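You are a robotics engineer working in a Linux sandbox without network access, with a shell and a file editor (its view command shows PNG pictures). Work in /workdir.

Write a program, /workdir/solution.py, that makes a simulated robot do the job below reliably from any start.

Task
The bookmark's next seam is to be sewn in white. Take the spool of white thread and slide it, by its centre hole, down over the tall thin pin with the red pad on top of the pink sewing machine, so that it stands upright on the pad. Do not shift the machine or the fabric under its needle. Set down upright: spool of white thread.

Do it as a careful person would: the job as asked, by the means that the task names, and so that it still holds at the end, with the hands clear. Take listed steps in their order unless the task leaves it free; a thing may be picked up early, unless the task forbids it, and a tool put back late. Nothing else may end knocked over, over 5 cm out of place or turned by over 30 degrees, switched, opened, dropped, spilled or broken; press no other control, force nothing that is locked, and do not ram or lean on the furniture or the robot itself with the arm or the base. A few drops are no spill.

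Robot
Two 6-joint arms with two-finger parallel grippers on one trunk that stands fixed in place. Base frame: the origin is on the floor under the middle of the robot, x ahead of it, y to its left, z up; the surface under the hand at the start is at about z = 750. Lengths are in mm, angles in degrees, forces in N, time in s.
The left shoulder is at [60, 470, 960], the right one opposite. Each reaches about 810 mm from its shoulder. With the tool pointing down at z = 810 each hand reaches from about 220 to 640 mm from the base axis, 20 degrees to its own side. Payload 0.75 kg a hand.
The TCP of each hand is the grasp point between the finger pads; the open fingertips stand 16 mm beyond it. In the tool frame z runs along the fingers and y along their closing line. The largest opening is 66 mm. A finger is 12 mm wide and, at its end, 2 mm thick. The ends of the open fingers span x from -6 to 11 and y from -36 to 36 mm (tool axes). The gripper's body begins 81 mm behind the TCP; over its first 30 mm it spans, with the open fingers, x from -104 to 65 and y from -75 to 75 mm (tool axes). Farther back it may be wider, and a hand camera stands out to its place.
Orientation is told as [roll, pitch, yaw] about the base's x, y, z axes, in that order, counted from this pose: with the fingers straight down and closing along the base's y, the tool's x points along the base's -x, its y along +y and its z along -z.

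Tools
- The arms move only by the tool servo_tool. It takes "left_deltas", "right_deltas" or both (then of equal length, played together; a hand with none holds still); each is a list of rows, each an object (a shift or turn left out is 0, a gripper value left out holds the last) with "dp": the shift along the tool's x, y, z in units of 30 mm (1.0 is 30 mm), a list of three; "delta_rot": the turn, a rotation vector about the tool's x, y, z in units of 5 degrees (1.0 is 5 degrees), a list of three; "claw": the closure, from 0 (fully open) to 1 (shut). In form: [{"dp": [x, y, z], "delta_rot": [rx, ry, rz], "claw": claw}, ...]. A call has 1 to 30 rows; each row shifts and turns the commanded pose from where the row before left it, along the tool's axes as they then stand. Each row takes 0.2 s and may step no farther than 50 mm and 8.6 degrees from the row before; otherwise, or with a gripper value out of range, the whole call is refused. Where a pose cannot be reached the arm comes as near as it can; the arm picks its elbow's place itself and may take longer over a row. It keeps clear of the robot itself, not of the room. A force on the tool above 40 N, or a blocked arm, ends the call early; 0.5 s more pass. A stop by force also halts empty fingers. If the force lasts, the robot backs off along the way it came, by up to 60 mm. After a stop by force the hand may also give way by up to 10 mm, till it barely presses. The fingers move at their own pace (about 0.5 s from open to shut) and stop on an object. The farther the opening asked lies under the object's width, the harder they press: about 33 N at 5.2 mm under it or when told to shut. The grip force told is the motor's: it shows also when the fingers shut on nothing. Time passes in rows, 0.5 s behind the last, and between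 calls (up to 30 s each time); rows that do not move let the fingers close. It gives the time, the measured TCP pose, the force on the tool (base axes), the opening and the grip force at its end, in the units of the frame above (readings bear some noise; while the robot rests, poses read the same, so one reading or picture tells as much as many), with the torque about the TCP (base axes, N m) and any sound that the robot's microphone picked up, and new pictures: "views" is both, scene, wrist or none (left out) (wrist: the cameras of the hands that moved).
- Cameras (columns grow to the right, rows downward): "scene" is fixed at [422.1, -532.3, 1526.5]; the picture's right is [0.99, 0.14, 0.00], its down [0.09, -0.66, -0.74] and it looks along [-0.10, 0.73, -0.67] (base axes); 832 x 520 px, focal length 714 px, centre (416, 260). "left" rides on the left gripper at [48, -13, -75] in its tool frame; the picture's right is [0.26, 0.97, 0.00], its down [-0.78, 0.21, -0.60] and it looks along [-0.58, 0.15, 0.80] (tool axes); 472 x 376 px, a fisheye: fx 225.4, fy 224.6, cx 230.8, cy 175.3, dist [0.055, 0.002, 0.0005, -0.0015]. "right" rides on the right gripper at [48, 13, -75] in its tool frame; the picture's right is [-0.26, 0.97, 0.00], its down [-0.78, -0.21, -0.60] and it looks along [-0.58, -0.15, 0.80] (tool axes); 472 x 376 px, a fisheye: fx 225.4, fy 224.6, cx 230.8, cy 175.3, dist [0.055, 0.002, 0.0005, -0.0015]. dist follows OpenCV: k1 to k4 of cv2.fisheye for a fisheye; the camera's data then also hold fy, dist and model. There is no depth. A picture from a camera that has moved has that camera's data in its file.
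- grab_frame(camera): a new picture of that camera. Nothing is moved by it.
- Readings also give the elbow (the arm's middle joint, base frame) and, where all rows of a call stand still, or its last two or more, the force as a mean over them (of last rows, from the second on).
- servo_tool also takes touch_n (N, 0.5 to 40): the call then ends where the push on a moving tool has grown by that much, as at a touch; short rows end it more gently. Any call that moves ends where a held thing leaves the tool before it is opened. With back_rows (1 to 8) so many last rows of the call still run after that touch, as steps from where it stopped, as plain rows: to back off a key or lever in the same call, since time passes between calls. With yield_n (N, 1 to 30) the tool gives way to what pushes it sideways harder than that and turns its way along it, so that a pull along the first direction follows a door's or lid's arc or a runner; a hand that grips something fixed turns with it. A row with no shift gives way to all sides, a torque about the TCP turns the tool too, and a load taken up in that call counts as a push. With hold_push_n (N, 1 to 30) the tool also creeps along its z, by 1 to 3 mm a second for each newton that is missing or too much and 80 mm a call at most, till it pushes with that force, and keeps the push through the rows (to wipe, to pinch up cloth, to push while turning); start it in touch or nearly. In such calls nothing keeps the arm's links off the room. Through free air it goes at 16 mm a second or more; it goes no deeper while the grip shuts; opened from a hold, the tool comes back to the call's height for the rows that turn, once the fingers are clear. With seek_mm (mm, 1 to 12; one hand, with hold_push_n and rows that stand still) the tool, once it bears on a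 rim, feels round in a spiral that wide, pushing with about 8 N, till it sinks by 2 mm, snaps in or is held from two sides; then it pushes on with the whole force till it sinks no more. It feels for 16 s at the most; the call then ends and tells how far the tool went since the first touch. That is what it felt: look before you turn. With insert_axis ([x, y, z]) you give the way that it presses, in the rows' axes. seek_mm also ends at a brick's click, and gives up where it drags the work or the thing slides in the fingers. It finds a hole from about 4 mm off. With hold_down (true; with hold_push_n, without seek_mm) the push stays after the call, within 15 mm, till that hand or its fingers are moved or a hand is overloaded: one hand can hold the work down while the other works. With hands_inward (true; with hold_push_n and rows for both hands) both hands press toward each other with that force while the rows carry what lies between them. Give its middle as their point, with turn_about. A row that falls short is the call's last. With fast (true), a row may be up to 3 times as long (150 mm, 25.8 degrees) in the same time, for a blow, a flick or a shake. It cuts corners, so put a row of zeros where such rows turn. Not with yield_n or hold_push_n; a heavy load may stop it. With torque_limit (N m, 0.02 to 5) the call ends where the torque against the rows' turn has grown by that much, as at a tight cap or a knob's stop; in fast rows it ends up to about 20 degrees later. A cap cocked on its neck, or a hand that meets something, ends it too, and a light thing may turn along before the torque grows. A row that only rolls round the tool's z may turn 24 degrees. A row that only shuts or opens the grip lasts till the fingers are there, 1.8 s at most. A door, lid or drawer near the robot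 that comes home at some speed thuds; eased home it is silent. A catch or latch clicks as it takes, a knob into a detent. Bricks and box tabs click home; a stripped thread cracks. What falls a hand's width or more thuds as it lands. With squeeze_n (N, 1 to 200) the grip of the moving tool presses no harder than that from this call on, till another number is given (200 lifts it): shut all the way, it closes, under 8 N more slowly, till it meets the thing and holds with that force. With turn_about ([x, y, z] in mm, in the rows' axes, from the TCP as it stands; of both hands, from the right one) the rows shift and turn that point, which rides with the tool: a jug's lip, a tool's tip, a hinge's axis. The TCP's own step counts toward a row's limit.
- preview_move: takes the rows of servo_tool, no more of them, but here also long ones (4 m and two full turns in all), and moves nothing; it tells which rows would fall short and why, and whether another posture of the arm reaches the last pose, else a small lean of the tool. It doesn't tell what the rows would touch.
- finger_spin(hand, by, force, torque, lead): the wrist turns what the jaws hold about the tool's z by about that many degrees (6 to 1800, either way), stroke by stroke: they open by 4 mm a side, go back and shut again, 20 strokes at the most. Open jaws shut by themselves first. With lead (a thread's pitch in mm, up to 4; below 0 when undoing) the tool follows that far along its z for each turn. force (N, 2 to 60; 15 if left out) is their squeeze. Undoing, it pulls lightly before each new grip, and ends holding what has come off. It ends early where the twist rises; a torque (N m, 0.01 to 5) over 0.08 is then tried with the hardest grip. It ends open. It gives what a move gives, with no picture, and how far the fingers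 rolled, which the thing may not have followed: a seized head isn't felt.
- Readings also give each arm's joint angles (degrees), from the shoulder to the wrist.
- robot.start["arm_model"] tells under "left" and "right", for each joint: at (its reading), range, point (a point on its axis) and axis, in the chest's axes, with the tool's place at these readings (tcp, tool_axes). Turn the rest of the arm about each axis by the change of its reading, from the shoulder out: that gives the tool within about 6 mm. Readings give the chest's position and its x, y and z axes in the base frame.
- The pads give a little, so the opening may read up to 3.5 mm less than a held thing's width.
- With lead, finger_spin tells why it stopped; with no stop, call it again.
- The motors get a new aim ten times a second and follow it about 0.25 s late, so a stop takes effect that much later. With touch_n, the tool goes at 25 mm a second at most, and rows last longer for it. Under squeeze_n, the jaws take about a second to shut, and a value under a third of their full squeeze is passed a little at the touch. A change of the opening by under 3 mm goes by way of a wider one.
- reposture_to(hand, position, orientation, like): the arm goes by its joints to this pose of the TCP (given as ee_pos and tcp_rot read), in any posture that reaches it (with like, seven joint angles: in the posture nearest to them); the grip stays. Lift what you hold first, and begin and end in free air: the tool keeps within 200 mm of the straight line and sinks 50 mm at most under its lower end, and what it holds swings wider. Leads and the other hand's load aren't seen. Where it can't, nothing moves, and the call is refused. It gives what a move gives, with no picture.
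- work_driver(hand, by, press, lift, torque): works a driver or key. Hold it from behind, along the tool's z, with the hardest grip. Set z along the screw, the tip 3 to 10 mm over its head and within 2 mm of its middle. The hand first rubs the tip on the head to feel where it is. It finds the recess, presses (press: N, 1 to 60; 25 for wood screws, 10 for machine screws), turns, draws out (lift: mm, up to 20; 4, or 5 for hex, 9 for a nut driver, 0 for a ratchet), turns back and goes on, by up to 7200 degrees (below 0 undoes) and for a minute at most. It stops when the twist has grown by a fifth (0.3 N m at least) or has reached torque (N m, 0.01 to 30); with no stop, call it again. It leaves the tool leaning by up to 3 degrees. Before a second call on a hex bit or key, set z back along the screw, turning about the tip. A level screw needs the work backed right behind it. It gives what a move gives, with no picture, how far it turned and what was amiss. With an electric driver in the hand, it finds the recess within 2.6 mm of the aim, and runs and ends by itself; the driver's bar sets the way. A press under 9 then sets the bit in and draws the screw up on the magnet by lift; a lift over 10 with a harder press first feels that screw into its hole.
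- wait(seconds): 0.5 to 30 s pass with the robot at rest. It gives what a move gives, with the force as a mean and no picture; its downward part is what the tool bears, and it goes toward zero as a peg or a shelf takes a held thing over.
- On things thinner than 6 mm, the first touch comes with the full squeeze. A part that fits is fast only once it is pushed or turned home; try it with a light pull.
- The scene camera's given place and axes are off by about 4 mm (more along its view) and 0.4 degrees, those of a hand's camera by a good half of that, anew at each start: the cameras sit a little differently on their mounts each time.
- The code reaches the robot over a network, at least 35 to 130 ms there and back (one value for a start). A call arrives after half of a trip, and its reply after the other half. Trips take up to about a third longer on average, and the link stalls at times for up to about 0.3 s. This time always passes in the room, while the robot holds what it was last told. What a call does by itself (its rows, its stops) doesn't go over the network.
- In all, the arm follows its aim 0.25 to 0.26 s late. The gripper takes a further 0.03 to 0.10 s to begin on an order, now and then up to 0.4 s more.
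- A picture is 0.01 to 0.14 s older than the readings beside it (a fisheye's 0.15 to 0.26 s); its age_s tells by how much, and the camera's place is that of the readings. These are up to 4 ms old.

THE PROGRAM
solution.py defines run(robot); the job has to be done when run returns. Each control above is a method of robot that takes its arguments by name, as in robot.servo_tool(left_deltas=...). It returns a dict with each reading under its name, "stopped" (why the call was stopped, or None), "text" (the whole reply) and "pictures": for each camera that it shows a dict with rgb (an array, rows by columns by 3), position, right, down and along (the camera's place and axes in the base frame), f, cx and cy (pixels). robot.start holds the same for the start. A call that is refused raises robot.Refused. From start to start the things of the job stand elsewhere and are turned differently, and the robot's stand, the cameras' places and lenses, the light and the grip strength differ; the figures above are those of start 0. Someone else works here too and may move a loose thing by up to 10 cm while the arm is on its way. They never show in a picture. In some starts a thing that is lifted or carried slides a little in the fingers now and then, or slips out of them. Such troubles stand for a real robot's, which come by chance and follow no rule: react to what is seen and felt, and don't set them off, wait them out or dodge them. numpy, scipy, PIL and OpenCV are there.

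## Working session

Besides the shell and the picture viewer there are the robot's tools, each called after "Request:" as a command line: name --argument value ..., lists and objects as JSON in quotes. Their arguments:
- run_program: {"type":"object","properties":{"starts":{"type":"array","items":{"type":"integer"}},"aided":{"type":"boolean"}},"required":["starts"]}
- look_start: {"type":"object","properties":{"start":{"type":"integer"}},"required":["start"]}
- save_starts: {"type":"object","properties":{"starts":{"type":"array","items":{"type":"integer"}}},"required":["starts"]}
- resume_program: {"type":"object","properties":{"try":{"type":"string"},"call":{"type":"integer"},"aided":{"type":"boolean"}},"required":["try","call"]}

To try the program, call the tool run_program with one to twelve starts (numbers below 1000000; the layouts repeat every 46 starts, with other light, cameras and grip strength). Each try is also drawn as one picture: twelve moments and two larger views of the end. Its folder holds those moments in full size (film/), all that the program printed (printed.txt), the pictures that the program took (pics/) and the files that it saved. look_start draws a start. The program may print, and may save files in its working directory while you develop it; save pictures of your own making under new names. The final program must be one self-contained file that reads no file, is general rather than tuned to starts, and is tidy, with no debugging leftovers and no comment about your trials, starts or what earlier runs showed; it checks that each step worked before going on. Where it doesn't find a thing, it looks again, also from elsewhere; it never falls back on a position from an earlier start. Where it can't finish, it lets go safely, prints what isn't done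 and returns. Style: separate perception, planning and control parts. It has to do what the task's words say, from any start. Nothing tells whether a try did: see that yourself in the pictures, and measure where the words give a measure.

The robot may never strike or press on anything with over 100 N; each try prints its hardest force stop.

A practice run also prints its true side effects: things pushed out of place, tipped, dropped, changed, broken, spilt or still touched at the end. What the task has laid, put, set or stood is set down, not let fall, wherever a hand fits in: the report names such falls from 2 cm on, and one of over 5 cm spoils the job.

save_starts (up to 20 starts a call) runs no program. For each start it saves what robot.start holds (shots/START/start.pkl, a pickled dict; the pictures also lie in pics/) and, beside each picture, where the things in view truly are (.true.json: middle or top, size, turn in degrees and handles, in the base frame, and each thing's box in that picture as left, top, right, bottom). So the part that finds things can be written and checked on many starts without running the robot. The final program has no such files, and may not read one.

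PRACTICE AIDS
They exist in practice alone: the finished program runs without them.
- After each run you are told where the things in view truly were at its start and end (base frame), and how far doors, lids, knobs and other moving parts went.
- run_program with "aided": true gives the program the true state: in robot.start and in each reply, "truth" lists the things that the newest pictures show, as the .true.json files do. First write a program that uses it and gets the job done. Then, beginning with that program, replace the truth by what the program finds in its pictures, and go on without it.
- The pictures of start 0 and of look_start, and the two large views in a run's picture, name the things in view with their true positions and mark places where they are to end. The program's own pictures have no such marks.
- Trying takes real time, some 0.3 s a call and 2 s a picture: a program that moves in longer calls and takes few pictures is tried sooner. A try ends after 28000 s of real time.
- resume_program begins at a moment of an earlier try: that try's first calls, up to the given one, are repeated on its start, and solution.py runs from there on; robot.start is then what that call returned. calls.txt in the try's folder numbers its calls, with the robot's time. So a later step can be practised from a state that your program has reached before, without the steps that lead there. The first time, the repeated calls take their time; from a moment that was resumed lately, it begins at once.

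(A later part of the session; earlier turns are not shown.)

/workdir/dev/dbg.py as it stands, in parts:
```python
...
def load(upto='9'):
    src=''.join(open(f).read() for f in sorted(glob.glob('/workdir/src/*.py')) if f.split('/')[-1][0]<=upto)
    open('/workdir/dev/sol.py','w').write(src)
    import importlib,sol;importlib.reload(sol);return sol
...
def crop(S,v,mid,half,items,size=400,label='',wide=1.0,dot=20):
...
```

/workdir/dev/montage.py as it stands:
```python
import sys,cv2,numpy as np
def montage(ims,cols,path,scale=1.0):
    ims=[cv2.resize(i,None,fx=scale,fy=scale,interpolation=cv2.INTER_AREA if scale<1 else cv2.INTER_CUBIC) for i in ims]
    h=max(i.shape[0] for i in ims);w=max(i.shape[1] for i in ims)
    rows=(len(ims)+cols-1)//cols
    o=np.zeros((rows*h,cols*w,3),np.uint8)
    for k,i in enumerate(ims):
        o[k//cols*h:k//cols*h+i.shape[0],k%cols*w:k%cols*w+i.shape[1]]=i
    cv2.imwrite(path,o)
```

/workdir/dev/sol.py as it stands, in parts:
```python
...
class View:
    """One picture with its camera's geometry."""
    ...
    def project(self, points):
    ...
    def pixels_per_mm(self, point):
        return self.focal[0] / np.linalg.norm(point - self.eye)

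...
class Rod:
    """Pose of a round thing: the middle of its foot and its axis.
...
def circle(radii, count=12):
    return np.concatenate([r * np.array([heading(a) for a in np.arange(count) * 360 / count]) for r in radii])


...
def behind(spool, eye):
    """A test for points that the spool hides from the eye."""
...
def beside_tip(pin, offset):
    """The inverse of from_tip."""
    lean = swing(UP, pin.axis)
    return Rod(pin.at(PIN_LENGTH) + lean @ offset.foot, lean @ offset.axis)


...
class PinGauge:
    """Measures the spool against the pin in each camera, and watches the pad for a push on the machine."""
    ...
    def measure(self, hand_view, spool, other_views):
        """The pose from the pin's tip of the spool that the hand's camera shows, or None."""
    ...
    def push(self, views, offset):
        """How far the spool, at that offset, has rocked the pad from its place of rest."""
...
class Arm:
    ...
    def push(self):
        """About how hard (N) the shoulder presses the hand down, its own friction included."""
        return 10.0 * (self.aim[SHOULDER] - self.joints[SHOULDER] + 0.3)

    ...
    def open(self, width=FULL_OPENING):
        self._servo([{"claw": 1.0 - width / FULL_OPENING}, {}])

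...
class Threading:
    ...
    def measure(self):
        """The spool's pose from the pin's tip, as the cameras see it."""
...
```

```bash
cd /workdir && cat src/7_job.py; cat dev/tail.py; cat dev/ed.py; ls dev; cat dev/g1.py dev/g2.py; diff old/src_023/2b_gauge.py src/2b_gauge.py | head -150
```

```text
# ----------------------------------------------------------------------------
# Control: the job
# ----------------------------------------------------------------------------

ROUNDS = 14


class GiveUp(Exception):
    """The job can't be finished."""


class Job:
    def __init__(self, robot):
        self.robot = robot
        self.arms = {name: Arm(robot, name) for name in ("left", "right")}
        self.kins = {name: arm.kin for name, arm in self.arms.items()}
        self.parking = {name: parked(kin) for name, kin in self.kins.items()}
        self.room = None
        self.scene_pin = None       # the pin as the fixed camera has it
        self.first_scene = None     # that camera's picture with both arms parked
        self.hold = None
        self.failures = []          # (grasp, place of the spool) of the picks that did not work
        self.seated = False

    def scene(self):
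        return View(self.robot.grab_frame(camera="scene")["pictures"]["scene"])

    def other(self, arm):
        return next(a for a in self.arms.values() if a is not arm)

    def route(self, arm, goal):
        if self.room is None:
            return [goal]
        return plan_route(arm.kin, self.room, arm.joints, goal, self.other(arm).balls(), arm.opening)

    def travel(self, arm, goal):
        if arm.aim_known:
            with suppress(OutOfReach):
                return arm.go(self.route(arm, goal))
        arm.reposture(self.route(arm, goal))

    def park(self, arm):
        if not arm.aim_known or np.abs(arm.joints - self.parking[arm.name]).max() > 4.0:
            self.travel(arm, self.parking[arm.name])

    def overviews(self):
        """Pictures of the table, from ever more places."""
        yield self.scene()
        for arm in self.arms.values():
            if self.hold is None or self.hold.arm is not arm:
                yield arm.view()
                for q in lookouts(arm.kin, self.room):
                    self.travel(arm, q)
                    yield arm.view()
                    yield self.scene()
                self.park(arm)

    def spot_machine(self, view):
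        """Take the machine's place from this picture, if it shows the pin clearly or where another one did."""
        pin = find_pin(view)
        if pin is None:
            return False
        confirmed = self.room is not None and np.linalg.norm(pin.foot - self.room.pad) < 70.0
        if pin.quality < (0.38 if confirmed else 0.47):
            return False
        self.room = Room(pin.foot, machine_heading(view, pin))
        self.scene_pin = pin if view.dist is None else None
        note("room", pin, pin=pin, view=view, heading=self.room.heading)  #DBG
        return True

    def survey(self):
        """Find the machine, and park the arms so that they leave it and the table in view."""
        first = View(self.robot.start["pictures"]["scene"])
        if not self.spot_machine(first):
            for arm in self.arms.values():
                self.park(arm)
            if not any(self.spot_machine(view) for view in self.overviews()):
                raise GiveUp("the spool pin was not found")
        self.parking = {name: plan_parking(kin, self.room, first.eye) for name, kin in self.kins.items()}
        for arm in self.arms.values():
            self.park(arm)
        self.first_scene = self.scene()
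        self.spot_machine(self.first_scene)

    def follow_machine(self, view):
        """Notice if the machine has been moved."""
        pin = find_pin(view)
        if pin is not None and np.linalg.norm(pin.foot - self.room.pad) > 8.0:
            self.spot_machine(view)

    def search_spool(self):
        for view in self.overviews():
            spool = find_spool(view, self.room.hides, self.first_scene)
            note("search", spool, spool=spool, view=view)  #DBG
            if spool is not None:
                return spool
        raise GiveUp("the spool of white thread was not found")

    def pick(self, spool):
        """Close in on the spool by sight, grip it and lift it."""
        failed = [grasp for grasp, place in self.failures if np.linalg.norm(place - spool.at(SPOOL_HEIGHT / 2)) < 20.0]
        grasp = plan_grasp(self.kins, self.room, spool, failed)
        note("grasp", spool, grasp=grasp)  #DBG
        if grasp is None:
            raise GiveUp("the spool is out of reach")
        self.failures.append((grasp, spool.at(SPOOL_HEIGHT / 2)))
        arm = self.arms[grasp.hand]
        self.park(self.other(arm))
        arm.open(grasp.opening)
        self.travel(arm, arm.kin.solve(grasp.position(spool, LOOK_BACK), grasp.rotation()))
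        view = arm.view()
        spool = find_spool_near(view, spool)
        note("look", spool, spool=spool, view=view)  #DBG
        if spool is None:
            raise Setback("the spool is no longer where it was")
        self.hold = Hold(arm, close_in(arm, grasp, spool))
        self.hold.lift()
        self.failures.pop()

    def set_down(self):
        """Set the spool on a free spot from which it can be gripped well, or else put it back as it was."""
        hold, arm = self.hold, self.hold.arm
        self.park(arm)
        hold.look()
        view = self.scene()
        spots = [(cost + 20.0 * clutter(view, spot), spot) for cost, spot in spots_for_relay(self.kins, self.room)]
        above = plan_setting_down(arm.kin, self.room, hold.grip, spots) if hold.seen else None
        note("relay", None, above=above, spots=[(round(c, 1), s[:2].round()) for c, s in spots])  #DBG
        self.travel(arm, hold.lifted_at if above is None else above)
        if above is not None and 8.0 < np.degrees(np.arccos(hold.look()[1].axis[2])) < 75.0:
            raise Setback("the spool has slid in the fingers")
        hold.lower_to_table()
        self.hold = None
        hold.release()
        self.park(arm)

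    def put_on_pin(self, staging):
        hold, arm, watcher = self.hold, self.hold.arm, self.other(self.hold.arm)
        self.travel(arm, staging)
        if find_pin(hold.look()[0], self.room.pad) is None:
            raise Setback("the pin is not where it was")
        post = plan_watch(watcher.kin, self.room, arm.kin, grip_lean(hold.grip))
        if post is not None:
            self.travel(watcher, post)
        threading = Threading(hold, PinGauge(self.room.pad, self.scene_pin),
                              lambda: {"watch": watcher.view(), "scene": self.scene()})
        threading.run()
        self.hold = None
        hold.release()
        self.seated = spool_on_pad(arm.view(), threading.tip - PIN_LENGTH * UP)
        self.park(watcher)
        self.park(arm)

    def regroup(self):
        """Draw both arms up and back, with the spool if it is still held."""
        if self.hold is not None and self.hold.felt():
            self.hold.arm.shut(FIRM_GRIP)
        if self.hold is not None and not self.hold.felt():
            self.hold = None
        for arm in sorted(self.arms.values(), key=lambda a: self.hold is not None and a is self.hold.arm):
            if arm.position[2] < CARRY_Z:
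                with suppress(OutOfReach):
                    step = way_out(arm.kin, self.room, arm.joints, arm.opening)
                    arm.reach(arm.position + step, arm.rotation, step=8.0)
            self.park(arm)

    def advance(self):
        """Do the next step, as things stand."""
        if self.hold is None:
            view = self.scene()
            if self.scene_pin is not None and spool_on_pad(view, self.scene_pin.foot):
                self.seated = True
                return
            self.follow_machine(view)
            self.pick(self.search_spool())
        self.hold.look()
        self.follow_machine(self.scene())
        staging = plan_staging(self.hold.arm.kin, self.room, self.hold.grip) if self.hold.seen else None
        if staging is None:
            self.set_down()
        else:
            self.put_on_pin(staging)

    def do(self):
        troubled = surveyed = False
        for _ in range(ROUNDS):
            try:
                if troubled:
                    self.regroup()
                    troubled = False
                if not surveyed:
                    self.survey()
                    surveyed = True
                if not self.seated:
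                    self.advance()
                if self.seated:
                    return
            except (Setback, Stopped) as trouble:
                print("Trying again:", trouble)
                note("SETBACK " + str(trouble), None)  #DBG
                troubled = True
        raise GiveUp("too many attempts failed")

    def let_go(self):
        """After giving up: stand the spool on the table if it is held, and draw the arms back."""
        for _ in range(3):
            try:
                self.regroup()
                if self.hold is not None:
                    self.set_down()
                return
            except (Setback, Stopped) as trouble:
                print("While letting go:", trouble)


def run(robot):
    job = Job(robot)
    try:
        job.do()
        print("Done: the spool of white thread stands on the pad, over the pin.")
    except GiveUp as reason:
        job.let_go()
        print("Not done: the spool of white thread is not on the pin, as", reason)
import pickle as _pk, sys as _sys, time as _time
np.set_printoptions(suppress=True,precision=2,linewidth=220)
_LOG=[];_OUT=open('out.txt','w',buffering=1);_T=[0,0];_TRUTH=[None,None]
def note(tag,rod,**k):
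    s=f'[{_T[1]}|{_T[0]:.0f}] {tag}'
    if tag=='arm':
        a=k['arm'];r=k['reply']
        s+=f" {a.name} p{a.position} q{a.joints} err{a.joints-a.aim} F{r[a.name+'_wrist_force']} w{a.opening} {r['stopped'] or ''}"
        k={}
    if rod is not None:
        s+=f' {rod.foot} lean{np.degrees(rod.axis[:2])}'
        if rod.cov is not None: s+=f' sd{np.sqrt(np.diag(rod.cov))*[1,1,1,57,57]}'
    for n,v in k.items():
        if isinstance(v,Rod): s+=f' {n}.q={v.quality:.2f}'
        elif isinstance(v,float): s+=f' {n}={v:.2f}'
        elif n!='view': s+=f' {n}={v}'
    if tag in('fused','held','near','look') and _TRUTH[0]: s+=f' TRUE {_TRUTH[0]}'
    _OUT.write(s+'\n')
    d=lambda r:None if r is None else (r.foot,r.axis,r.cov,r.quality)
    _LOG.append({'tag':tag,'call':_T[1],'rod':d(rod),'truth':_TRUTH[0],'pic':getattr(k.get('view'),'_pic',None),**{n:d(k[n]) for n in('pin','spool') if n in k}})
_vi=View.__init__
def _vinit(self,p): _vi(self,p);self._pic=p
View.__init__=_vinit
class _Proxy:
    def __init__(s,r):
        s._r=r;s.start=r.start;s.Refused=r.Refused;s.old=[]
        if globals().get('REPLAY'):
            s.old=_pk.load(open(f'/workdir/runs/{REPLAY[0]}/log.pkl','rb'))['rec'][:REPLAY[1]+1];s.start=s.old[0][2]
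        s.rec=[('start',{},s.start)]
    def __getattr__(s,n):
        def f(**k):
            try:
                if _T[1]+1<len(s.old):
                    o=s.old[_T[1]+1];assert o[0]==n,(o[0],n,_T[1]);r=o[2]
                    if isinstance(r,str): raise s.Refused(r)
                else: r=getattr(s._r,n)(**k)
            except s.Refused as e: _OUT.write(f'REFUSED {n} {e}\n');s.rec.append((n,k,str(e)));_T[1]+=1;raise
            _T[0]=r.get('t',_T[0]);_T[1]+=1;s.rec.append((n,k,r))
            for t in r.get('truth') or []:
                if t['name']=='spool of white thread': _TRUTH[0]=(t['centre'],t['tilt'])
                if t['name']=='sewing machine' and _TRUTH[1]!=(t['centre'],t['yaw'],t['tilt']): _TRUTH[1]=(t['centre'],t['yaw'],t['tilt']);_OUT.write(f'MACHINE {_TRUTH[1]}\n')
            return r
        return f
_run=run
def run(robot):
    p=_Proxy(robot);t0=_time.time()
    try: _run(p)
    finally:
        _pk.dump({'log':_LOG,'rec':p.rec},open('log.pkl','wb'));_OUT.write(f'real {_time.time()-t0:.0f}s cpu {_time.process_time():.0f}s\n')
def sub(f,a,b,n=1):
    f='/workdir/src/'+f
    s=open(f).read();assert s.count(a)>=1,(f,a);open(f,'w').write(s.replace(a,b,n))
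def between(f,a,b,new):
    f='/workdir/src/'+f
    s=open(f).read();i=s.index(a);j=s.index(b,i);open(f,'w').write(s[:i]+new+s[j:])
a_0.pkl
a_1.pkl
b_0.pkl
b_1.pkl
base.py
cov.py
cov2.py
dbg.py
drop.py
e1.py
e2.py
e3.py
e4.py
e5.py
e6.py
e7.py
ed.py
g
g0.py
g1.py
g2.py
g3.py
g4.py
g5.py
g6.py
g7.py
g8.py
montage.py
p1.py
p2.py
p3.py
p4.py
p7.py
q1.py
q2.py
r1.py
r2.py
r3.py
r4.py
r5.py
r6.py
show.sh
sol.py
t1.py
t2.py
t3.py
tail.py
v1.py
v2.py
v3.py
v4.py
va.py
w1.py
w10.py
w11.py
w2.py
w3.py
w4.py
w5.py
w6.py
w7.py
w8.py
w9.py
x1.py
x2.py
x3.py
x4.py
x5.py
x6.py
x7.py
x8.py
y1.py
y2.py
y3.py
y4.py
y5.py
y6.py
z1.py
z2.py
z3.py
# run the gauge on the extracted sequences; dump every camera's sight with the truth
from dbg import *
import os
S=load()
out=[];cur={}
def note(tag,rod,**k):
    t=tag.strip()
    if t in('hand','watch','scene','fused'):
        cur.setdefault(t,[]).append(dict(foot=rod.foot.copy(),axis=rod.axis.copy(),cov=rod.cov,pq=k['pin'].quality if 'pin' in k else None,sq=k['spool'].quality if 'spool' in k else None,
            eye=(k['view'].eye-k['pin'].at(40)) if 'view' in k else None,chi=k.get('chi'),pushed=k.get('pushed')))
S.note=note
part,parts=int(sys.argv[2]),int(sys.argv[3])
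for f in sorted(glob.glob('/workdir/dev/g/*.pkl'))[part::parts]:
    d=pickle.load(open(f,'rb'));n=f.split('/')[-1][:-4]
    if len(d['M'])<3: continue
    sp=S.Rod(*d['room']);g=S.PinGauge(sp.foot,sp)
    for m in d['M']:
        cur.clear();V={k:S.View(p) for k,p in m['pics'].items()}
        off=g.measure(V['hand'],S.Rod(*m['held']),{'scene':V['scene'],'watch':V['watch']})
        push=None
        if off is not None and off.foot[2]<4:
            R0=g.at_rest;push={'both':g.push(V,off)}
            for k in R0: g.at_rest={k:R0[k]};push[k]=g.push(V,off)
            g.at_rest=R0
        out.append(dict(n=n,call=m['call'],true=np.array(m['spool'][0])-m['pin']-40*S.UP,tilt=m['spool'][1],mach=m['mach'],push=push,pin=m['pin'],pin0=m['pin0'],**{k:list(v) for k,v in cur.items()}))
pickle.dump(out,open(f'/workdir/dev/{sys.argv[1]}_{part}.pkl','wb'))
import pickle,glob,sys,numpy as np
np.set_printoptions(suppress=True,precision=2,linewidth=200)
R=sum((pickle.load(open(f,'rb')) for f in sorted(glob.glob(f'/workdir/dev/{sys.argv[1]}_?.pkl'))),[])
R=[r for r in R if 'fused' in r]
mid=lambda s:s['foot']+21*s['axis']
for name,lo,hi in(('far',12,32),('tip',-4,12),('on',-30,-4)):
    Q=[r for r in R if lo<r['true'][2]-21<=hi and np.linalg.norm(r['true'][:2])<20]
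    e=np.array([mid(r['fused'][0])-r['true'] for r in Q]);h=np.linalg.norm(e[:,:2],axis=1)
    tl=np.array([np.degrees(np.arccos(r['fused'][0]['axis'][2]))-min(r['tilt'],180-r['tilt']) for r in Q])
    print(name,len(Q),'fused mean',e.mean(0),'sd',e.std(0),'xy p50,90,97,max',np.percentile(h,[50,90,97,100]),'tilt',tl.mean().round(2),tl.std().round(2))
    if len(sys.argv)>2:
      for i in np.argsort(-h)[:4]: print('     ',Q[i]['n'],Q[i]['call'],e[i])
      for c in('hand','watch','scene'):
        E=[]
        for r in Q:
            if c in r:
                s=r[c][0];a=-s['eye']/np.linalg.norm(s['eye']);l=np.cross(a,[0,0,1]);l/=np.linalg.norm(l);u=np.cross(l,a)
                # compare along the ray through the spool's middle
                a=r['true']-s['eye'];a/=np.linalg.norm(a);l=np.cross(a,[0,0,1]);l/=np.linalg.norm(l);u=np.cross(l,a)
                B=np.array([l,u,a]);J=np.c_[np.eye(3),21*np.eye(3)[:,:2]]
                E.append(np.r_[B@(mid(s)-r['true']),np.sqrt(np.diag(B@J@s['cov']@J.T@B.T))])
        E=np.array(E);print('  ',c,len(E),'lat,up,depth mean',E[:,:3].mean(0),'sd',E[:,:3].std(0),'mad',1.48*np.median(abs(E[:,:3]-np.median(E[:,:3],0)),0),'claimed',np.median(E[:,3:],0))
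37c37
<     """from_tip, with the covariance that the two fits leave."""
---
>     """from_tip, with the covariance that the two fits leave; from near, reflections in the pin mislead them."""
39c39,40
<     offset.cov = sight_doubt(view, spool, 0.025, 2.0)
---
>     offset.cov, offset.quality = sight_doubt(view, spool, 0.025, 2.0), spool.quality
>     offset.cov += spread(0.4, 0.4) if view.dist is None else spread([0.8, 0.8, 1.3], 1.5, spool.foot - view.eye, 3.0)
42c43
<         offset.cov = offset.cov + slope @ rod.cov @ slope.T
---
>         offset.cov += slope @ rod.cov @ slope.T
46,55c47,56
< def merge(a, b):
<     gain = a.cov @ np.linalg.inv(a.cov + b.cov)
<     merged = a.changed(gain @ a.change_to(b))
<     merged.cov = a.cov - gain @ a.cov
<     return merged
< 
< 
< def mismatch(a, b):
<     gap = a.change_to(b)
<     return float(gap @ np.linalg.solve(a.cov + b.cov, gap))
---
> def consensus(sights):
>     """The pose that several sights agree on; one that is at odds with the rest counts for less."""
>     changes = np.array([sights[0].change_to(sight) for sight in sights])
>     information = weights = np.linalg.inv([sight.cov for sight in sights])
>     for _ in range(4):
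>         cov = np.linalg.inv(weights.sum(0))
>         change = cov @ np.einsum("nij,nj->i", weights, changes)
>         odds = np.einsum("ni,nij,nj->n", changes - change, information, changes - change)
>         weights = information / (1.0 + odds[:, None, None] / 5.0)
>     return replace(sights[0].changed(change), cov=cov)
87c88
<     guess.cov = 1.5 * offset.cov + sight_doubt(view, guess, 0.015, 1.5) + spread(0.5, 0.5)
---
>     guess.cov = 1.5 * offset.cov + sight_doubt(view, guess, 0.015, 1.5) + spread([0.5, 0.5, 1.5], 0.5)
89,92c90,99
<     seen = offset_seen(view, pin, spool)
<     seen.quality = spool.quality if mismatch(offset, seen) < 30.0 else 0.0
<     note("  scene" if view.dist is None else "  watch", seen, pin=pin, spool=spool, view=view, chi=mismatch(offset, seen))  #DBG
<     return seen
---
>     note("  scene" if view.dist is None else "  watch", offset_seen(view, pin, spool), pin=pin, spool=spool, view=view)  #DBG
>     return offset_seen(view, pin, spool)
> 
> 
> def pad_mismatch(before, now, points, shifts):
>     """For each shift, how badly the colours at the shifted points match those that the points had before."""
>     old, new = before.sample(before.project(points), 0.8), now.sample(now.project(points + shifts[:, None]), 0.8)
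>     in_shade = [(planes[..., 0] < 70.0) & (redness(planes) < 0.15) for planes in (old, new)]
>     difference = np.where(in_shade[0] | in_shade[1], 0.05, redness(new) - redness(old))
>     return 0.5 * np.log1p((difference / 0.05) ** 2).sum(1)
96c103,104
<     """Measures the spool against the pin in each camera and merges the results."""
---
>     """Measures the spool against the pin in each camera, and watches the pad for a push on the machine."""
>     ROCKING = np.array([(x, y, 0.2 * np.hypot(x, y)) for x, y in product(np.arange(-5.0, 5.1, 0.2), repeat=2)])
101c109
<         self.pushed = np.zeros(3)       # how far the fixed camera has the pad off its place of rest
---
>         self.at_rest = {}       # (picture, pin) of the cameras that stand still, from before the pin was touched
103c111
<     def _pin(self, name, view, spool, doubt):
---
>     def _pin(self, name, view, spool, doubts):
107,108c115
<             known = self.pins[name]
<             pin = fit(view, pin_outline, Rod(known.foot, known.axis, doubt), hidden)
---
>             pin = track(view, pin_outline, self.pins[name], doubts, hidden, good=0.62)
116,129d122
<     def _other_pins(self, views, offset):
<         """(view, pin) for those of the cameras at rest that show the pin."""
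<         found, self.pushed = [], np.zeros(3)
<         for name, view in views.items():
<             rest = self.pins.get(name)
<             doubt = spread(0.6 if offset.foot[2] > 0.0 else 1.2, 0.25)
<             pin = self._pin(name, view, rest and beside_tip(rest, offset), doubt)
<             note("  pic " + name, None, view=view)  #DBG
<             if pin is not None:
<                 found.append((view, pin))
<                 if rest is not None and view.dist is None and pin.quality > 0.5:
<                     self.pushed = view.at_height(view.project(pin.foot), rest.foot[2]) - rest.foot
<         return found
< 
132c125,126
<         pin = self._pin("hand", hand_view, spool, spread(2.5, 1.2))
---
>         doubts = [spread(2.5, 1.2), spread(3.0, 2.0, spool.foot - hand_view.eye, 8.0)]
>         pin = self._pin("hand", hand_view, spool, doubts)
135,151c129,140
<         offset = offset_seen(hand_view, pin, spool)
<         note("  hand", offset, pin=pin, spool=spool, view=hand_view)  #DBG
<         others = self._other_pins(other_views, offset)
<         if others and offset.foot[2] > -3.0:
<             # From up here the hand's camera sees little of the pad: a clear side view tells the distance better.
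<             doubt = spread([0.0, 0.0, 2.5], 0.0, pin.at(PIN_LENGTH) - hand_view.eye, 5.0)
<             loose = Rod(offset.foot, offset.axis, offset.cov + doubt)
<             sights = [second_sight(*other, loose) for other in others]
<             best = int(np.argmax([seen.quality for seen in sights]))
<             if sights[best].quality > 0.42:
<                 offset = merge(loose, sights[best])
<                 del others[best]
<         for other in others:
<             seen = second_sight(*other, offset)
<             if seen.quality > 0.25:
<                 offset = merge(offset, seen)
<         axis = self.pins["hand"].axis
---
>         sights, others = [offset_seen(hand_view, pin, spool)], {}
>         note("  hand", sights[0], pin=pin, spool=spool, view=hand_view)  #DBG
>         for name, view in other_views.items():
>             offset, known = consensus(sights), self.pins.get(name)
>             doubt = spread(0.6 if offset.foot[2] > 0.0 else 1.2, 0.25)
>             pin = self._pin(name, view, known and beside_tip(known, offset), [doubt])
>             if pin is not None:
>                 others[name] = (view, pin)
>                 seen = second_sight(view, pin, offset)
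>                 if seen.quality > 0.27:
>                     sights.append(seen)
>         offset, axis = consensus(sights), self.pins["hand"].axis
153,156c142,144
<         note("fused", offset, pushed=self.pushed[:2])  #DBG
<         if offset.foot[2] < 0.0:
<             # The spool on the pin can rock the machine: measure from where the pin belongs.
<             offset.foot = offset.foot + self.pushed * (1.0 - 0.7 / max(np.linalg.norm(self.pushed), 0.7))
---
>         if offset.foot[2] > 4.0:
>             self.at_rest = others
>         note("fused", offset)  #DBG
157a146,156
> 
>     def push(self, views, offset):
>         """How far the spool, at that offset, has rocked the pad from its place of rest."""
>         cost = 0.1 * (self.ROCKING ** 2).sum(1)
>         for name, (before, pin) in self.at_rest.items():
>             points = pin.foot + circle(PAD_RADIUS + np.array([-1.5, 0.0, 1.5]), 32)
>             points = points[~behind(beside_tip(pin, offset), before.eye)(points)]
>             if len(points) > 20:
>                 cost += pad_mismatch(before, views[name], points, self.ROCKING)
>         likelihood = np.exp(cost.min() - cost)
>         return likelihood @ self.ROCKING[:, :2] / likelihood.sum()
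```

```bash
cd /workdir/dev && cat dbg.py; cat g0.py; cat g7.py; cat > g9.py <<'E'
import pickle,glob,sys,numpy as np
np.set_printoptions(suppress=True,precision=2,linewidth=200)
R=sum((pickle.load(open(f,'rb')) for f in sorted(glob.glob(f'/workdir/dev/{sys.argv[1]}_?.pkl'))),[])
R=[r for r in R if r['push']]
print(len(R))
for k in('both','scene','watch'):
    E=[];T=[]
    for r in R:
        if k in r['push']:
            t=(np.array(r['pin'])-r['pin0'])[:2];E.append(r['push'][k]-t);T.append(t)
    E=np.array(E);T=np.array(T);h=np.linalg.norm(E,axis=1);t=np.linalg.norm(T,axis=1)
    print(k,len(E),'err p50,90,97,max',np.percentile(h,[50,90,97,100]),'true',np.percentile(t,[50,90,97,100]), 'err where true>0.7',np.percentile(h[t>0.7],[50,90,100]),(t>0.7).sum())
for r in R:
    t=(np.array(r['pin'])-r['pin0'])
    if np.linalg.norm(t[:2])>0.7 or np.linalg.norm(r['push']['both'])>0.7: print(r['n'],r['call'],'h',round(r['true'][2]-21,1),'true',t,{k:v for k,v in r['push'].items()})
E
python g9.py b
```

```text
import sys,glob,pickle,time,json
sys.path.insert(0,'/workdir/dev')
from montage import montage
import numpy as np,cv2
np.set_printoptions(suppress=True,precision=2,linewidth=200)
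def load(upto='9'):
    src=''.join(open(f).read() for f in sorted(glob.glob('/workdir/src/*.py')) if f.split('/')[-1][0]<=upto)
    open('/workdir/dev/sol.py','w').write(src)
    import importlib,sol;importlib.reload(sol);return sol
def overlay(S,view,items,size=520,half=None,label=''):
    cs=[S.Contours(view,o(r,view)) for o,r in items]
    P=np.concatenate([c.pixels.reshape(-1,2) for c in cs])
    if len(P)==0: return np.zeros((size,size,3),np.uint8)
    mid=(P.min(0)+P.max(0))/2;half=half or max((P.max(0)-P.min(0)).max()/2+8,20)
    k=size/(2*half);sg=-1 if view.dist is not None else 1
    M=np.array([[sg*k,0,size/2-sg*k*mid[0]],[0,sg*k,size/2-sg*k*mid[1]]])
    im=cv2.warpAffine(view.rgb[:,:,::-1].astype(np.uint8),M,(size,size),flags=cv2.INTER_CUBIC)
    for c in cs:
        for seg,kind in zip(c.pixels,c.kind):
            for p in seg[::2]@M[:,:2].T+M[:,2]:
                cv2.circle(im,(int(p[0]*16),int(p[1]*16)),18,[(0,200,0),(0,200,255),(255,255,0),(255,0,255)][kind],-1,cv2.LINE_AA,4)
    cv2.putText(im,label,(4,16),0,0.5,(0,0,255),1,cv2.LINE_AA)
    return im
def crop(S,v,mid,half,items,size=400,label='',wide=1.0,dot=20):
    k=size/(2*half);sg=-1 if v.dist is not None else 1;W=int(size*wide)
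    M=np.array([[sg*k,0,W/2-sg*k*mid[0]],[0,sg*k,size/2-sg*k*mid[1]]])
    im=cv2.warpAffine(v.rgb[:,:,::-1].astype(np.uint8),M,(W,size),flags=cv2.INTER_CUBIC)
    for o,r in items:
        c=S.Contours(v,o(r,v))
        for seg,kind in zip(c.pixels,c.kind):
            for p in seg[::2]@M[:,:2].T+M[:,2]:
                cv2.circle(im,(int(p[0]*16),int(p[1]*16)),dot,[(0,200,0),(0,200,255),(255,255,0),(255,0,255),(255,0,0)][kind],-1,cv2.LINE_AA,4)
    for i,l in enumerate(label.split('\n')): cv2.putText(im,l,(4,16+16*i),0,0.45,(0,0,255),1,cv2.LINE_AA)
    return im
# extract the gauge's inputs from logged aided runs
import glob,pickle,numpy as np,os
for f in sorted(glob.glob('/workdir/runs/0[12][0-9]_*/log.pkl')):
    n=f.split('/')[-2]
    if int(n[:3])<10 or os.path.exists(f'/workdir/dev/g/{n}.pkl'): continue
    try: d=pickle.load(open(f,'rb'))
    except Exception as e: print(n,e);continue
    rec=d['rec']
    if 'truth' not in rec[0][2]: continue
    M=[];pin=None;mach=None;spool=None;scenes=[];hand=None
    for i,(name,k,r) in enumerate(rec):
        if isinstance(r,str): continue
        for t in r.get('truth') or []:
            if t['name']=='spool pin': pin=t['top']
            if t['name']=='sewing machine': mach=(t['centre'],t['yaw'],t['tilt'])
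            if t['name']=='spool of white thread': spool=(t['centre'],t['tilt'])
        if name=='start': pin0=pin;scenes.append(r['pictures']['scene'])
        if name=='grab_frame' and k['camera']=='scene':
            p=rec[i-1];pp=rec[i-2]
            if p[0]==pp[0]=='grab_frame' and {p[1]['camera'],pp[1]['camera']}=={'left','right'}:
                h=pp[1]['camera'];w=p[1]['camera']
                held=[l for l in d['log'] if l['tag']=='held' and l['call']==i-2]
                if not held: continue
                M.append(dict(call=i,hand=h,pics=dict(hand=pp[2]['pictures'][h],watch=p[2]['pictures'][w],scene=r['pictures']['scene']),held=held[0]['rod'],spool=spool,pin=pin,pin0=pin0,mach=mach))
            elif not M: scenes.append(r['pictures']['scene'])
    rooms=[l['rod'] for l in d['log'] if l['tag']=='room']
    if M and rooms:
        pickle.dump(dict(M=M,room=rooms[-1]),open(f'/workdir/dev/g/{n}.pkl','wb'));print(n,len(M),end='; ')
from dbg import *
S=load();S.note=lambda *a,**k:None
from multiprocessing import Pool
def mk(wl,wp,wt,r,mode=0):
    def pin_outline(rod, view):
        o = S.Outline(rod, view.eye)
        o.limbs(3.0, S.PIN_LENGTH, r, 8, wl)
        o.far_arc(0.0, S.PAD_RADIUS, 7, S.RED_INSIDE,wp)
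        o.near_arc(-S.PAD_THICKNESS, S.PAD_RADIUS, 7, S.RED_INSIDE,wp)
        o.near_arc(S.PIN_LENGTH, r, 2,weight=wt)
        if o.slope_to(S.PIN_LENGTH) > 0.15:
            o.far_arc(S.PIN_LENGTH, r, 2,weight=wt)
        return o
    return pin_outline
VAR={k:mk(*k) for k in[(1,1,1,2.2),(1,1,1,2.0),(.5,1.5,1,2.2),(.5,1.5,1,2.0),(.5,1.5,2,2.0),(.3,2,1,2.0),(.5,1.5,1,1.85)]}
def one(f):
    d=pickle.load(open(f,'rb'));n=f.split('/')[-1][:-4];out=[]
    if len(d['M'])<3: return out
    for m in d['M']:
        true=np.array(m['spool'][0])-m['pin'];h=true[2]-61
        if not(-4<h<22 and np.linalg.norm(true[:2])<20): continue
        v=S.View(m['pics']['hand']);s=S.Rod(*m['held']);hid=S.behind(s,v.eye)
        rng=np.random.default_rng(m['call'])
        foot=s.at(21)-true+rng.normal(0,1.5,3)
        res={}
        for L,po in VAR.items():
            a=S.unit(np.r_[np.radians((-1.5,0)),1])
            best=S.fit(v,po,S.Rod(foot+40*(S.UP-a)*[1,1,0],a,S.spread(3.,3.,foot-v.eye,8.)),hid)
            o=S.from_tip(best,s);e=o.at(21)+40*S.UP-true
            a=S.unit(s.at(21)-v.eye);l=S.unit(np.cross(a,S.UP));u=np.cross(l,a)
            res[L]=np.r_[np.array([l,u,a])@e,best.quality,np.degrees(np.arccos(o.axis[2]))-min(m['spool'][1],180-m['spool'][1])]
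        out.append((n,h,res))
    return out
R=sum(Pool(2).map(one,sorted(glob.glob('/workdir/dev/g/*.pkl')),1),[])
for lo,hi in((-4,9),(9,22)):
  for L in R[0][2]:
    E=np.array([r[2][L] for r in R if lo<r[1]<=hi]);print(L,len(E),'lat,up,depth,q,tilt: mean',E.mean(0),'sd',E.std(0),'p97',np.percentile(abs(E[:,:3]),97,axis=0))
156
both 156 err p50,90,97,max [ 0.11  0.8   2.13 70.26] true [ 0.    1.21  2.24 70.26] err where true>0.7 [ 0.36  2.25 70.26] 32
scene 145 err p50,90,97,max [ 0.08  0.81  5.41 70.23] true [ 0.    1.41  2.24 70.26] err where true>0.7 [ 0.41  4.53 70.23] 32
watch 156 err p50,90,97,max [ 0.81  2.04  3.01 70.74] true [ 0.    1.21  2.24 70.26] err where true>0.7 [ 0.74  3.95 70.74] 32
011_start5 73 h -10.0 true [ 0. -1.  0.] {'both': array([-0.  , -0.46]), 'scene': array([-0.01, -0.58]), 'watch': array([-0.29, -0.25])}
012_start42 75 h -19.0 true [-1. -1.  0.] {'both': array([-1.18, -1.09]), 'scene': array([-1.14, -1.02]), 'watch': array([-1.12, -1.25])}
014_start75 87 h -11.0 true [-1.  1.  0.] {'both': array([-1.2 ,  1.17]), 'scene': array([-1.2,  1.1]), 'watch': array([-1.06,  1.47])}
014_start75 96 h -25.0 true [-3.  2.  1.] {'both': array([-2.67,  1.98]), 'scene': array([-2.66,  1.98]), 'watch': array([-2.88,  1.82])}
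019_start37 172 h -22.0 true [-1.  0.  0.] {'both': array([-1.02, -0.23]), 'scene': array([-0.76,  0.03]), 'watch': array([-1.36, -0.45])}
019_start40 173 h -6.0 true [1. 0. 0.] {'both': array([0.76, 0.  ]), 'scene': array([0.77, 0.  ]), 'watch': array([0.69, 0.  ])}
019_start40 183 h -22.0 true [1. 0. 0.] {'both': array([1.47, 0.03]), 'scene': array([-2.84, -2.86]), 'watch': array([1.73, 0.31])}
021_start41 113 h -23.0 true [-1.  0.  0.] {'both': array([-0.75,  0.09]), 'scene': array([-0.74,  0.17]), 'watch': array([-1.71, -0.72])}
022_start470 69 h -11.0 true [-1.  0.  0.] {'both': array([-1.03,  0.56]), 'scene': array([-1.06,  0.71]), 'watch': array([-1.8 , -0.52])}
022_start470 79 h -21.0 true [1. 1. 0.] {'both': array([0.37, 0.37]), 'scene': array([0.43, 0.49]), 'watch': array([-1.06, -0.93])}
022_start486 79 h -21.0 true [2. 0. 0.] {'both': array([ 1.65, -0.03]), 'scene': array([1.85, 0.2 ]), 'watch': array([ 0.94, -0.71])}
022_start497 81 h -25.0 true [0. 0. 0.] {'both': array([0.97, 0.35]), 'scene': array([-0.,  0.]), 'watch': array([0.97, 0.35])}
024_start1015 84 h -20.0 true [1. 0. 0.] {'both': array([ 0.81, -0.15]), 'scene': array([0.76, 0.01]), 'watch': array([ 1.17, -0.59])}
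011_start42 102 h -8.0 true [-1. -1.  0.] {'both': array([-0.75, -0.88]), 'scene': array([-0.82, -0.92]), 'watch': array([-0.58, -0.95])}
011_start42 132 h 3.0 true [ 0. -1.  0.] {'both': array([-0.01,  0.16]), 'scene': array([-0.1 ,  0.01]), 'watch': array([-0.66,  1.44])}
011_start42 143 h -1.0 true [ 0. -1.  0.] {'both': array([0.02, 0.23]), 'scene': array([-0.09,  0.04]), 'watch': array([-1.31,  2.79])}
011_start42 164 h 2.0 true [ 0. -1.  0.] {'both': array([-0.04,  0.13]), 'scene': array([-0.02,  0.16]), 'watch': array([-0.43,  0.72])}
011_start42 178 h -11.0 true [-1. -2.  0.] {'both': array([-1.42, -1.17]), 'scene': array([-1.56, -1.36]), 'watch': array([-1.4 , -0.78])}
011_start42 208 h 2.0 true [ 0. -2.  0.] {'both': array([-0.  ,  0.06]), 'scene': array([0.09, 0.15]), 'watch': array([-0.84,  1.25])}
011_start42 221 h -11.0 true [-1. -2.  0.] {'both': array([-0.94,  0.28]), 'scene': array([-0.93,  0.26]), 'watch': array([-1.23,  0.73])}
013_start26 122 h -26.0 true [1. 0. 0.] {'both': array([0.34, 0.2 ]), 'scene': array([0.45, 0.21]), 'watch': array([-0.86, -0.55])}
013_start30 78 h -19.0 true [-1.  0.  0.] {'both': array([-0.95,  0.22]), 'scene': array([-0.06, -0.02]), 'watch': array([-0.95,  0.22])}
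014_start77 56 h -11.0 true [1. 0. 0.] {'both': array([1.19, 0.12]), 'scene': array([1.33, 0.02]), 'watch': array([0.9 , 0.16])}
014_start77 59 h -12.0 true [1. 0. 0.] {'both': array([1.09, 0.13]), 'scene': array([1.22, 0.01]), 'watch': array([0.84, 0.19])}
019_start39 92 h -11.0 true [-2.  0.  0.] {'both': array([-1.79,  0.04]), 'scene': array([-1.79,  0.12]), 'watch': array([-2.23, -0.47])}
020_start462 113 h -11.0 true [-1.  0.  0.] {'both': array([-0.88,  0.09]), 'scene': array([-0.92,  0.12]), 'watch': array([-0.81,  0.05])}
020_start462 121 h -21.0 true [-1.  1.  0.] {'both': array([-1.01,  0.64]), 'scene': array([-1.  ,  0.61]), 'watch': array([-1.12,  0.68])}
021_start466 176 h 1.0 true [-29. -64.   0.] {'both': array([-0., -0.]), 'scene': array([-0.  , -0.07]), 'watch': array([-0.72,  0.72])}
021_start466 183 h -11.0 true [-29. -64.   0.] {'both': array([-0.  , -0.01]), 'scene': array([ 0.  , -0.07]), 'watch': array([-1.02,  0.9 ])}
021_start466 191 h -21.0 true [-29. -64.   0.] {'both': array([-0.,  0.]), 'scene': array([-0.  , -0.04]), 'watch': array([-0.8 ,  0.88])}
021_start468 118 h -8.0 true [0. 0. 0.] {'both': array([-0.85,  0.46]), 'scene': array([ 0.28, -0.35]), 'watch': array([-0.87,  0.47])}
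021_start468 128 h -23.0 true [0. 0. 0.] {'both': array([-0.74,  0.36]), 'scene': array([-0.,  0.]), 'watch': array([-0.74,  0.36])}
022_start494 70 h -8.0 true [-1.  0.  0.] {'both': array([-0.73, -0.03]), 'scene': array([-0.75,  0.02]), 'watch': array([-1.2 , -0.66])}
022_start494 79 h -20.0 true [0. 0. 0.] {'both': array([-3.04, -2.9 ]), 'scene': array([-4.25, -3.82]), 'watch': array([-0.75, -0.54])}
022_start498 173 h 1.0 true [0. 0. 0.] {'both': array([-0.76, -0.15]), 'watch': array([-0.76, -0.15])}
022_start498 185 h -11.0 true [0. 0. 0.] {'both': array([-1.05, -0.57]), 'watch': array([-1.05, -0.57])}
022_start498 194 h -23.0 true [0. 0. 0.] {'both': array([-1.15, -0.68]), 'watch': array([-1.15, -0.68])}
024_start1017 71 h -10.0 true [-2.  0.  0.] {'both': array([-2.43,  0.08]), 'scene': array([-2.44,  0.06]), 'watch': array([-2.26,  0.22])}
024_start1017 79 h -20.0 true [-2.  0.  0.] {'both': array([-1.8 ,  0.08]), 'scene': array([-1.8 ,  0.16]), 'watch': array([-1.81, -0.13])}
```

```bash
cd /workdir/dev && cat > g10.py <<'E'
from dbg import *
S=load();S.note=lambda *a,**k:None
ims=[]
for a in sys.argv[1:]:
    n,call=a.split(':');d=pickle.load(open(f'g/{n}.pkl','rb'))
    sp=S.Rod(*d['room']);g=S.PinGauge(sp.foot,sp)
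    for m in d['M']:
        V={k:S.View(p) for k,p in m['pics'].items()}
        off=g.measure(V['hand'],S.Rod(*m['held']),{'scene':V['scene'],'watch':V['watch']})
        if m['call']==int(call):
            print(a,g.push(V,off),off.foot)
            for name,(before,pin) in g.at_rest.items():
                pts=pin.foot+S.circle(S.PAD_RADIUS+np.array([-1.5,0,1.5]),32);pts=pts[~S.behind(S.beside_tip(pin,off),before.eye)(pts)]
                for v in(before,V[name]):
                    mid=v.project(pin.foot+8*S.UP);half=30*v.pixels_per_mm(pin.foot)
                    im=crop(S,v,mid,half,[],size=380,label=a+' '+name);k=380/(2*half);sg=-1 if v.dist is not None else 1
                    for p in v.project(pts): cv2.circle(im,tuple((190+sg*k*(p-mid)).astype(int).tolist()),1,(0,255,0),-1)
                    ims.append(im)
            break
cv2.imwrite('/workdir/view/g10.png',np.vstack([np.hstack(ims[i:i+4]) for i in range(0,len(ims),4)]))
E
python g10.py 022_start494:79 019_start40:183 022_start470:79
```

```text
022_start494:79 [-3.04 -2.9 ] [ -0.16  -0.07 -20.5 ]
019_start40:183 [1.47 0.03] [  0.71   0.55 -18.92]
022_start470:79 [0.37 0.37] [  1.57  -1.49 -18.83]
```

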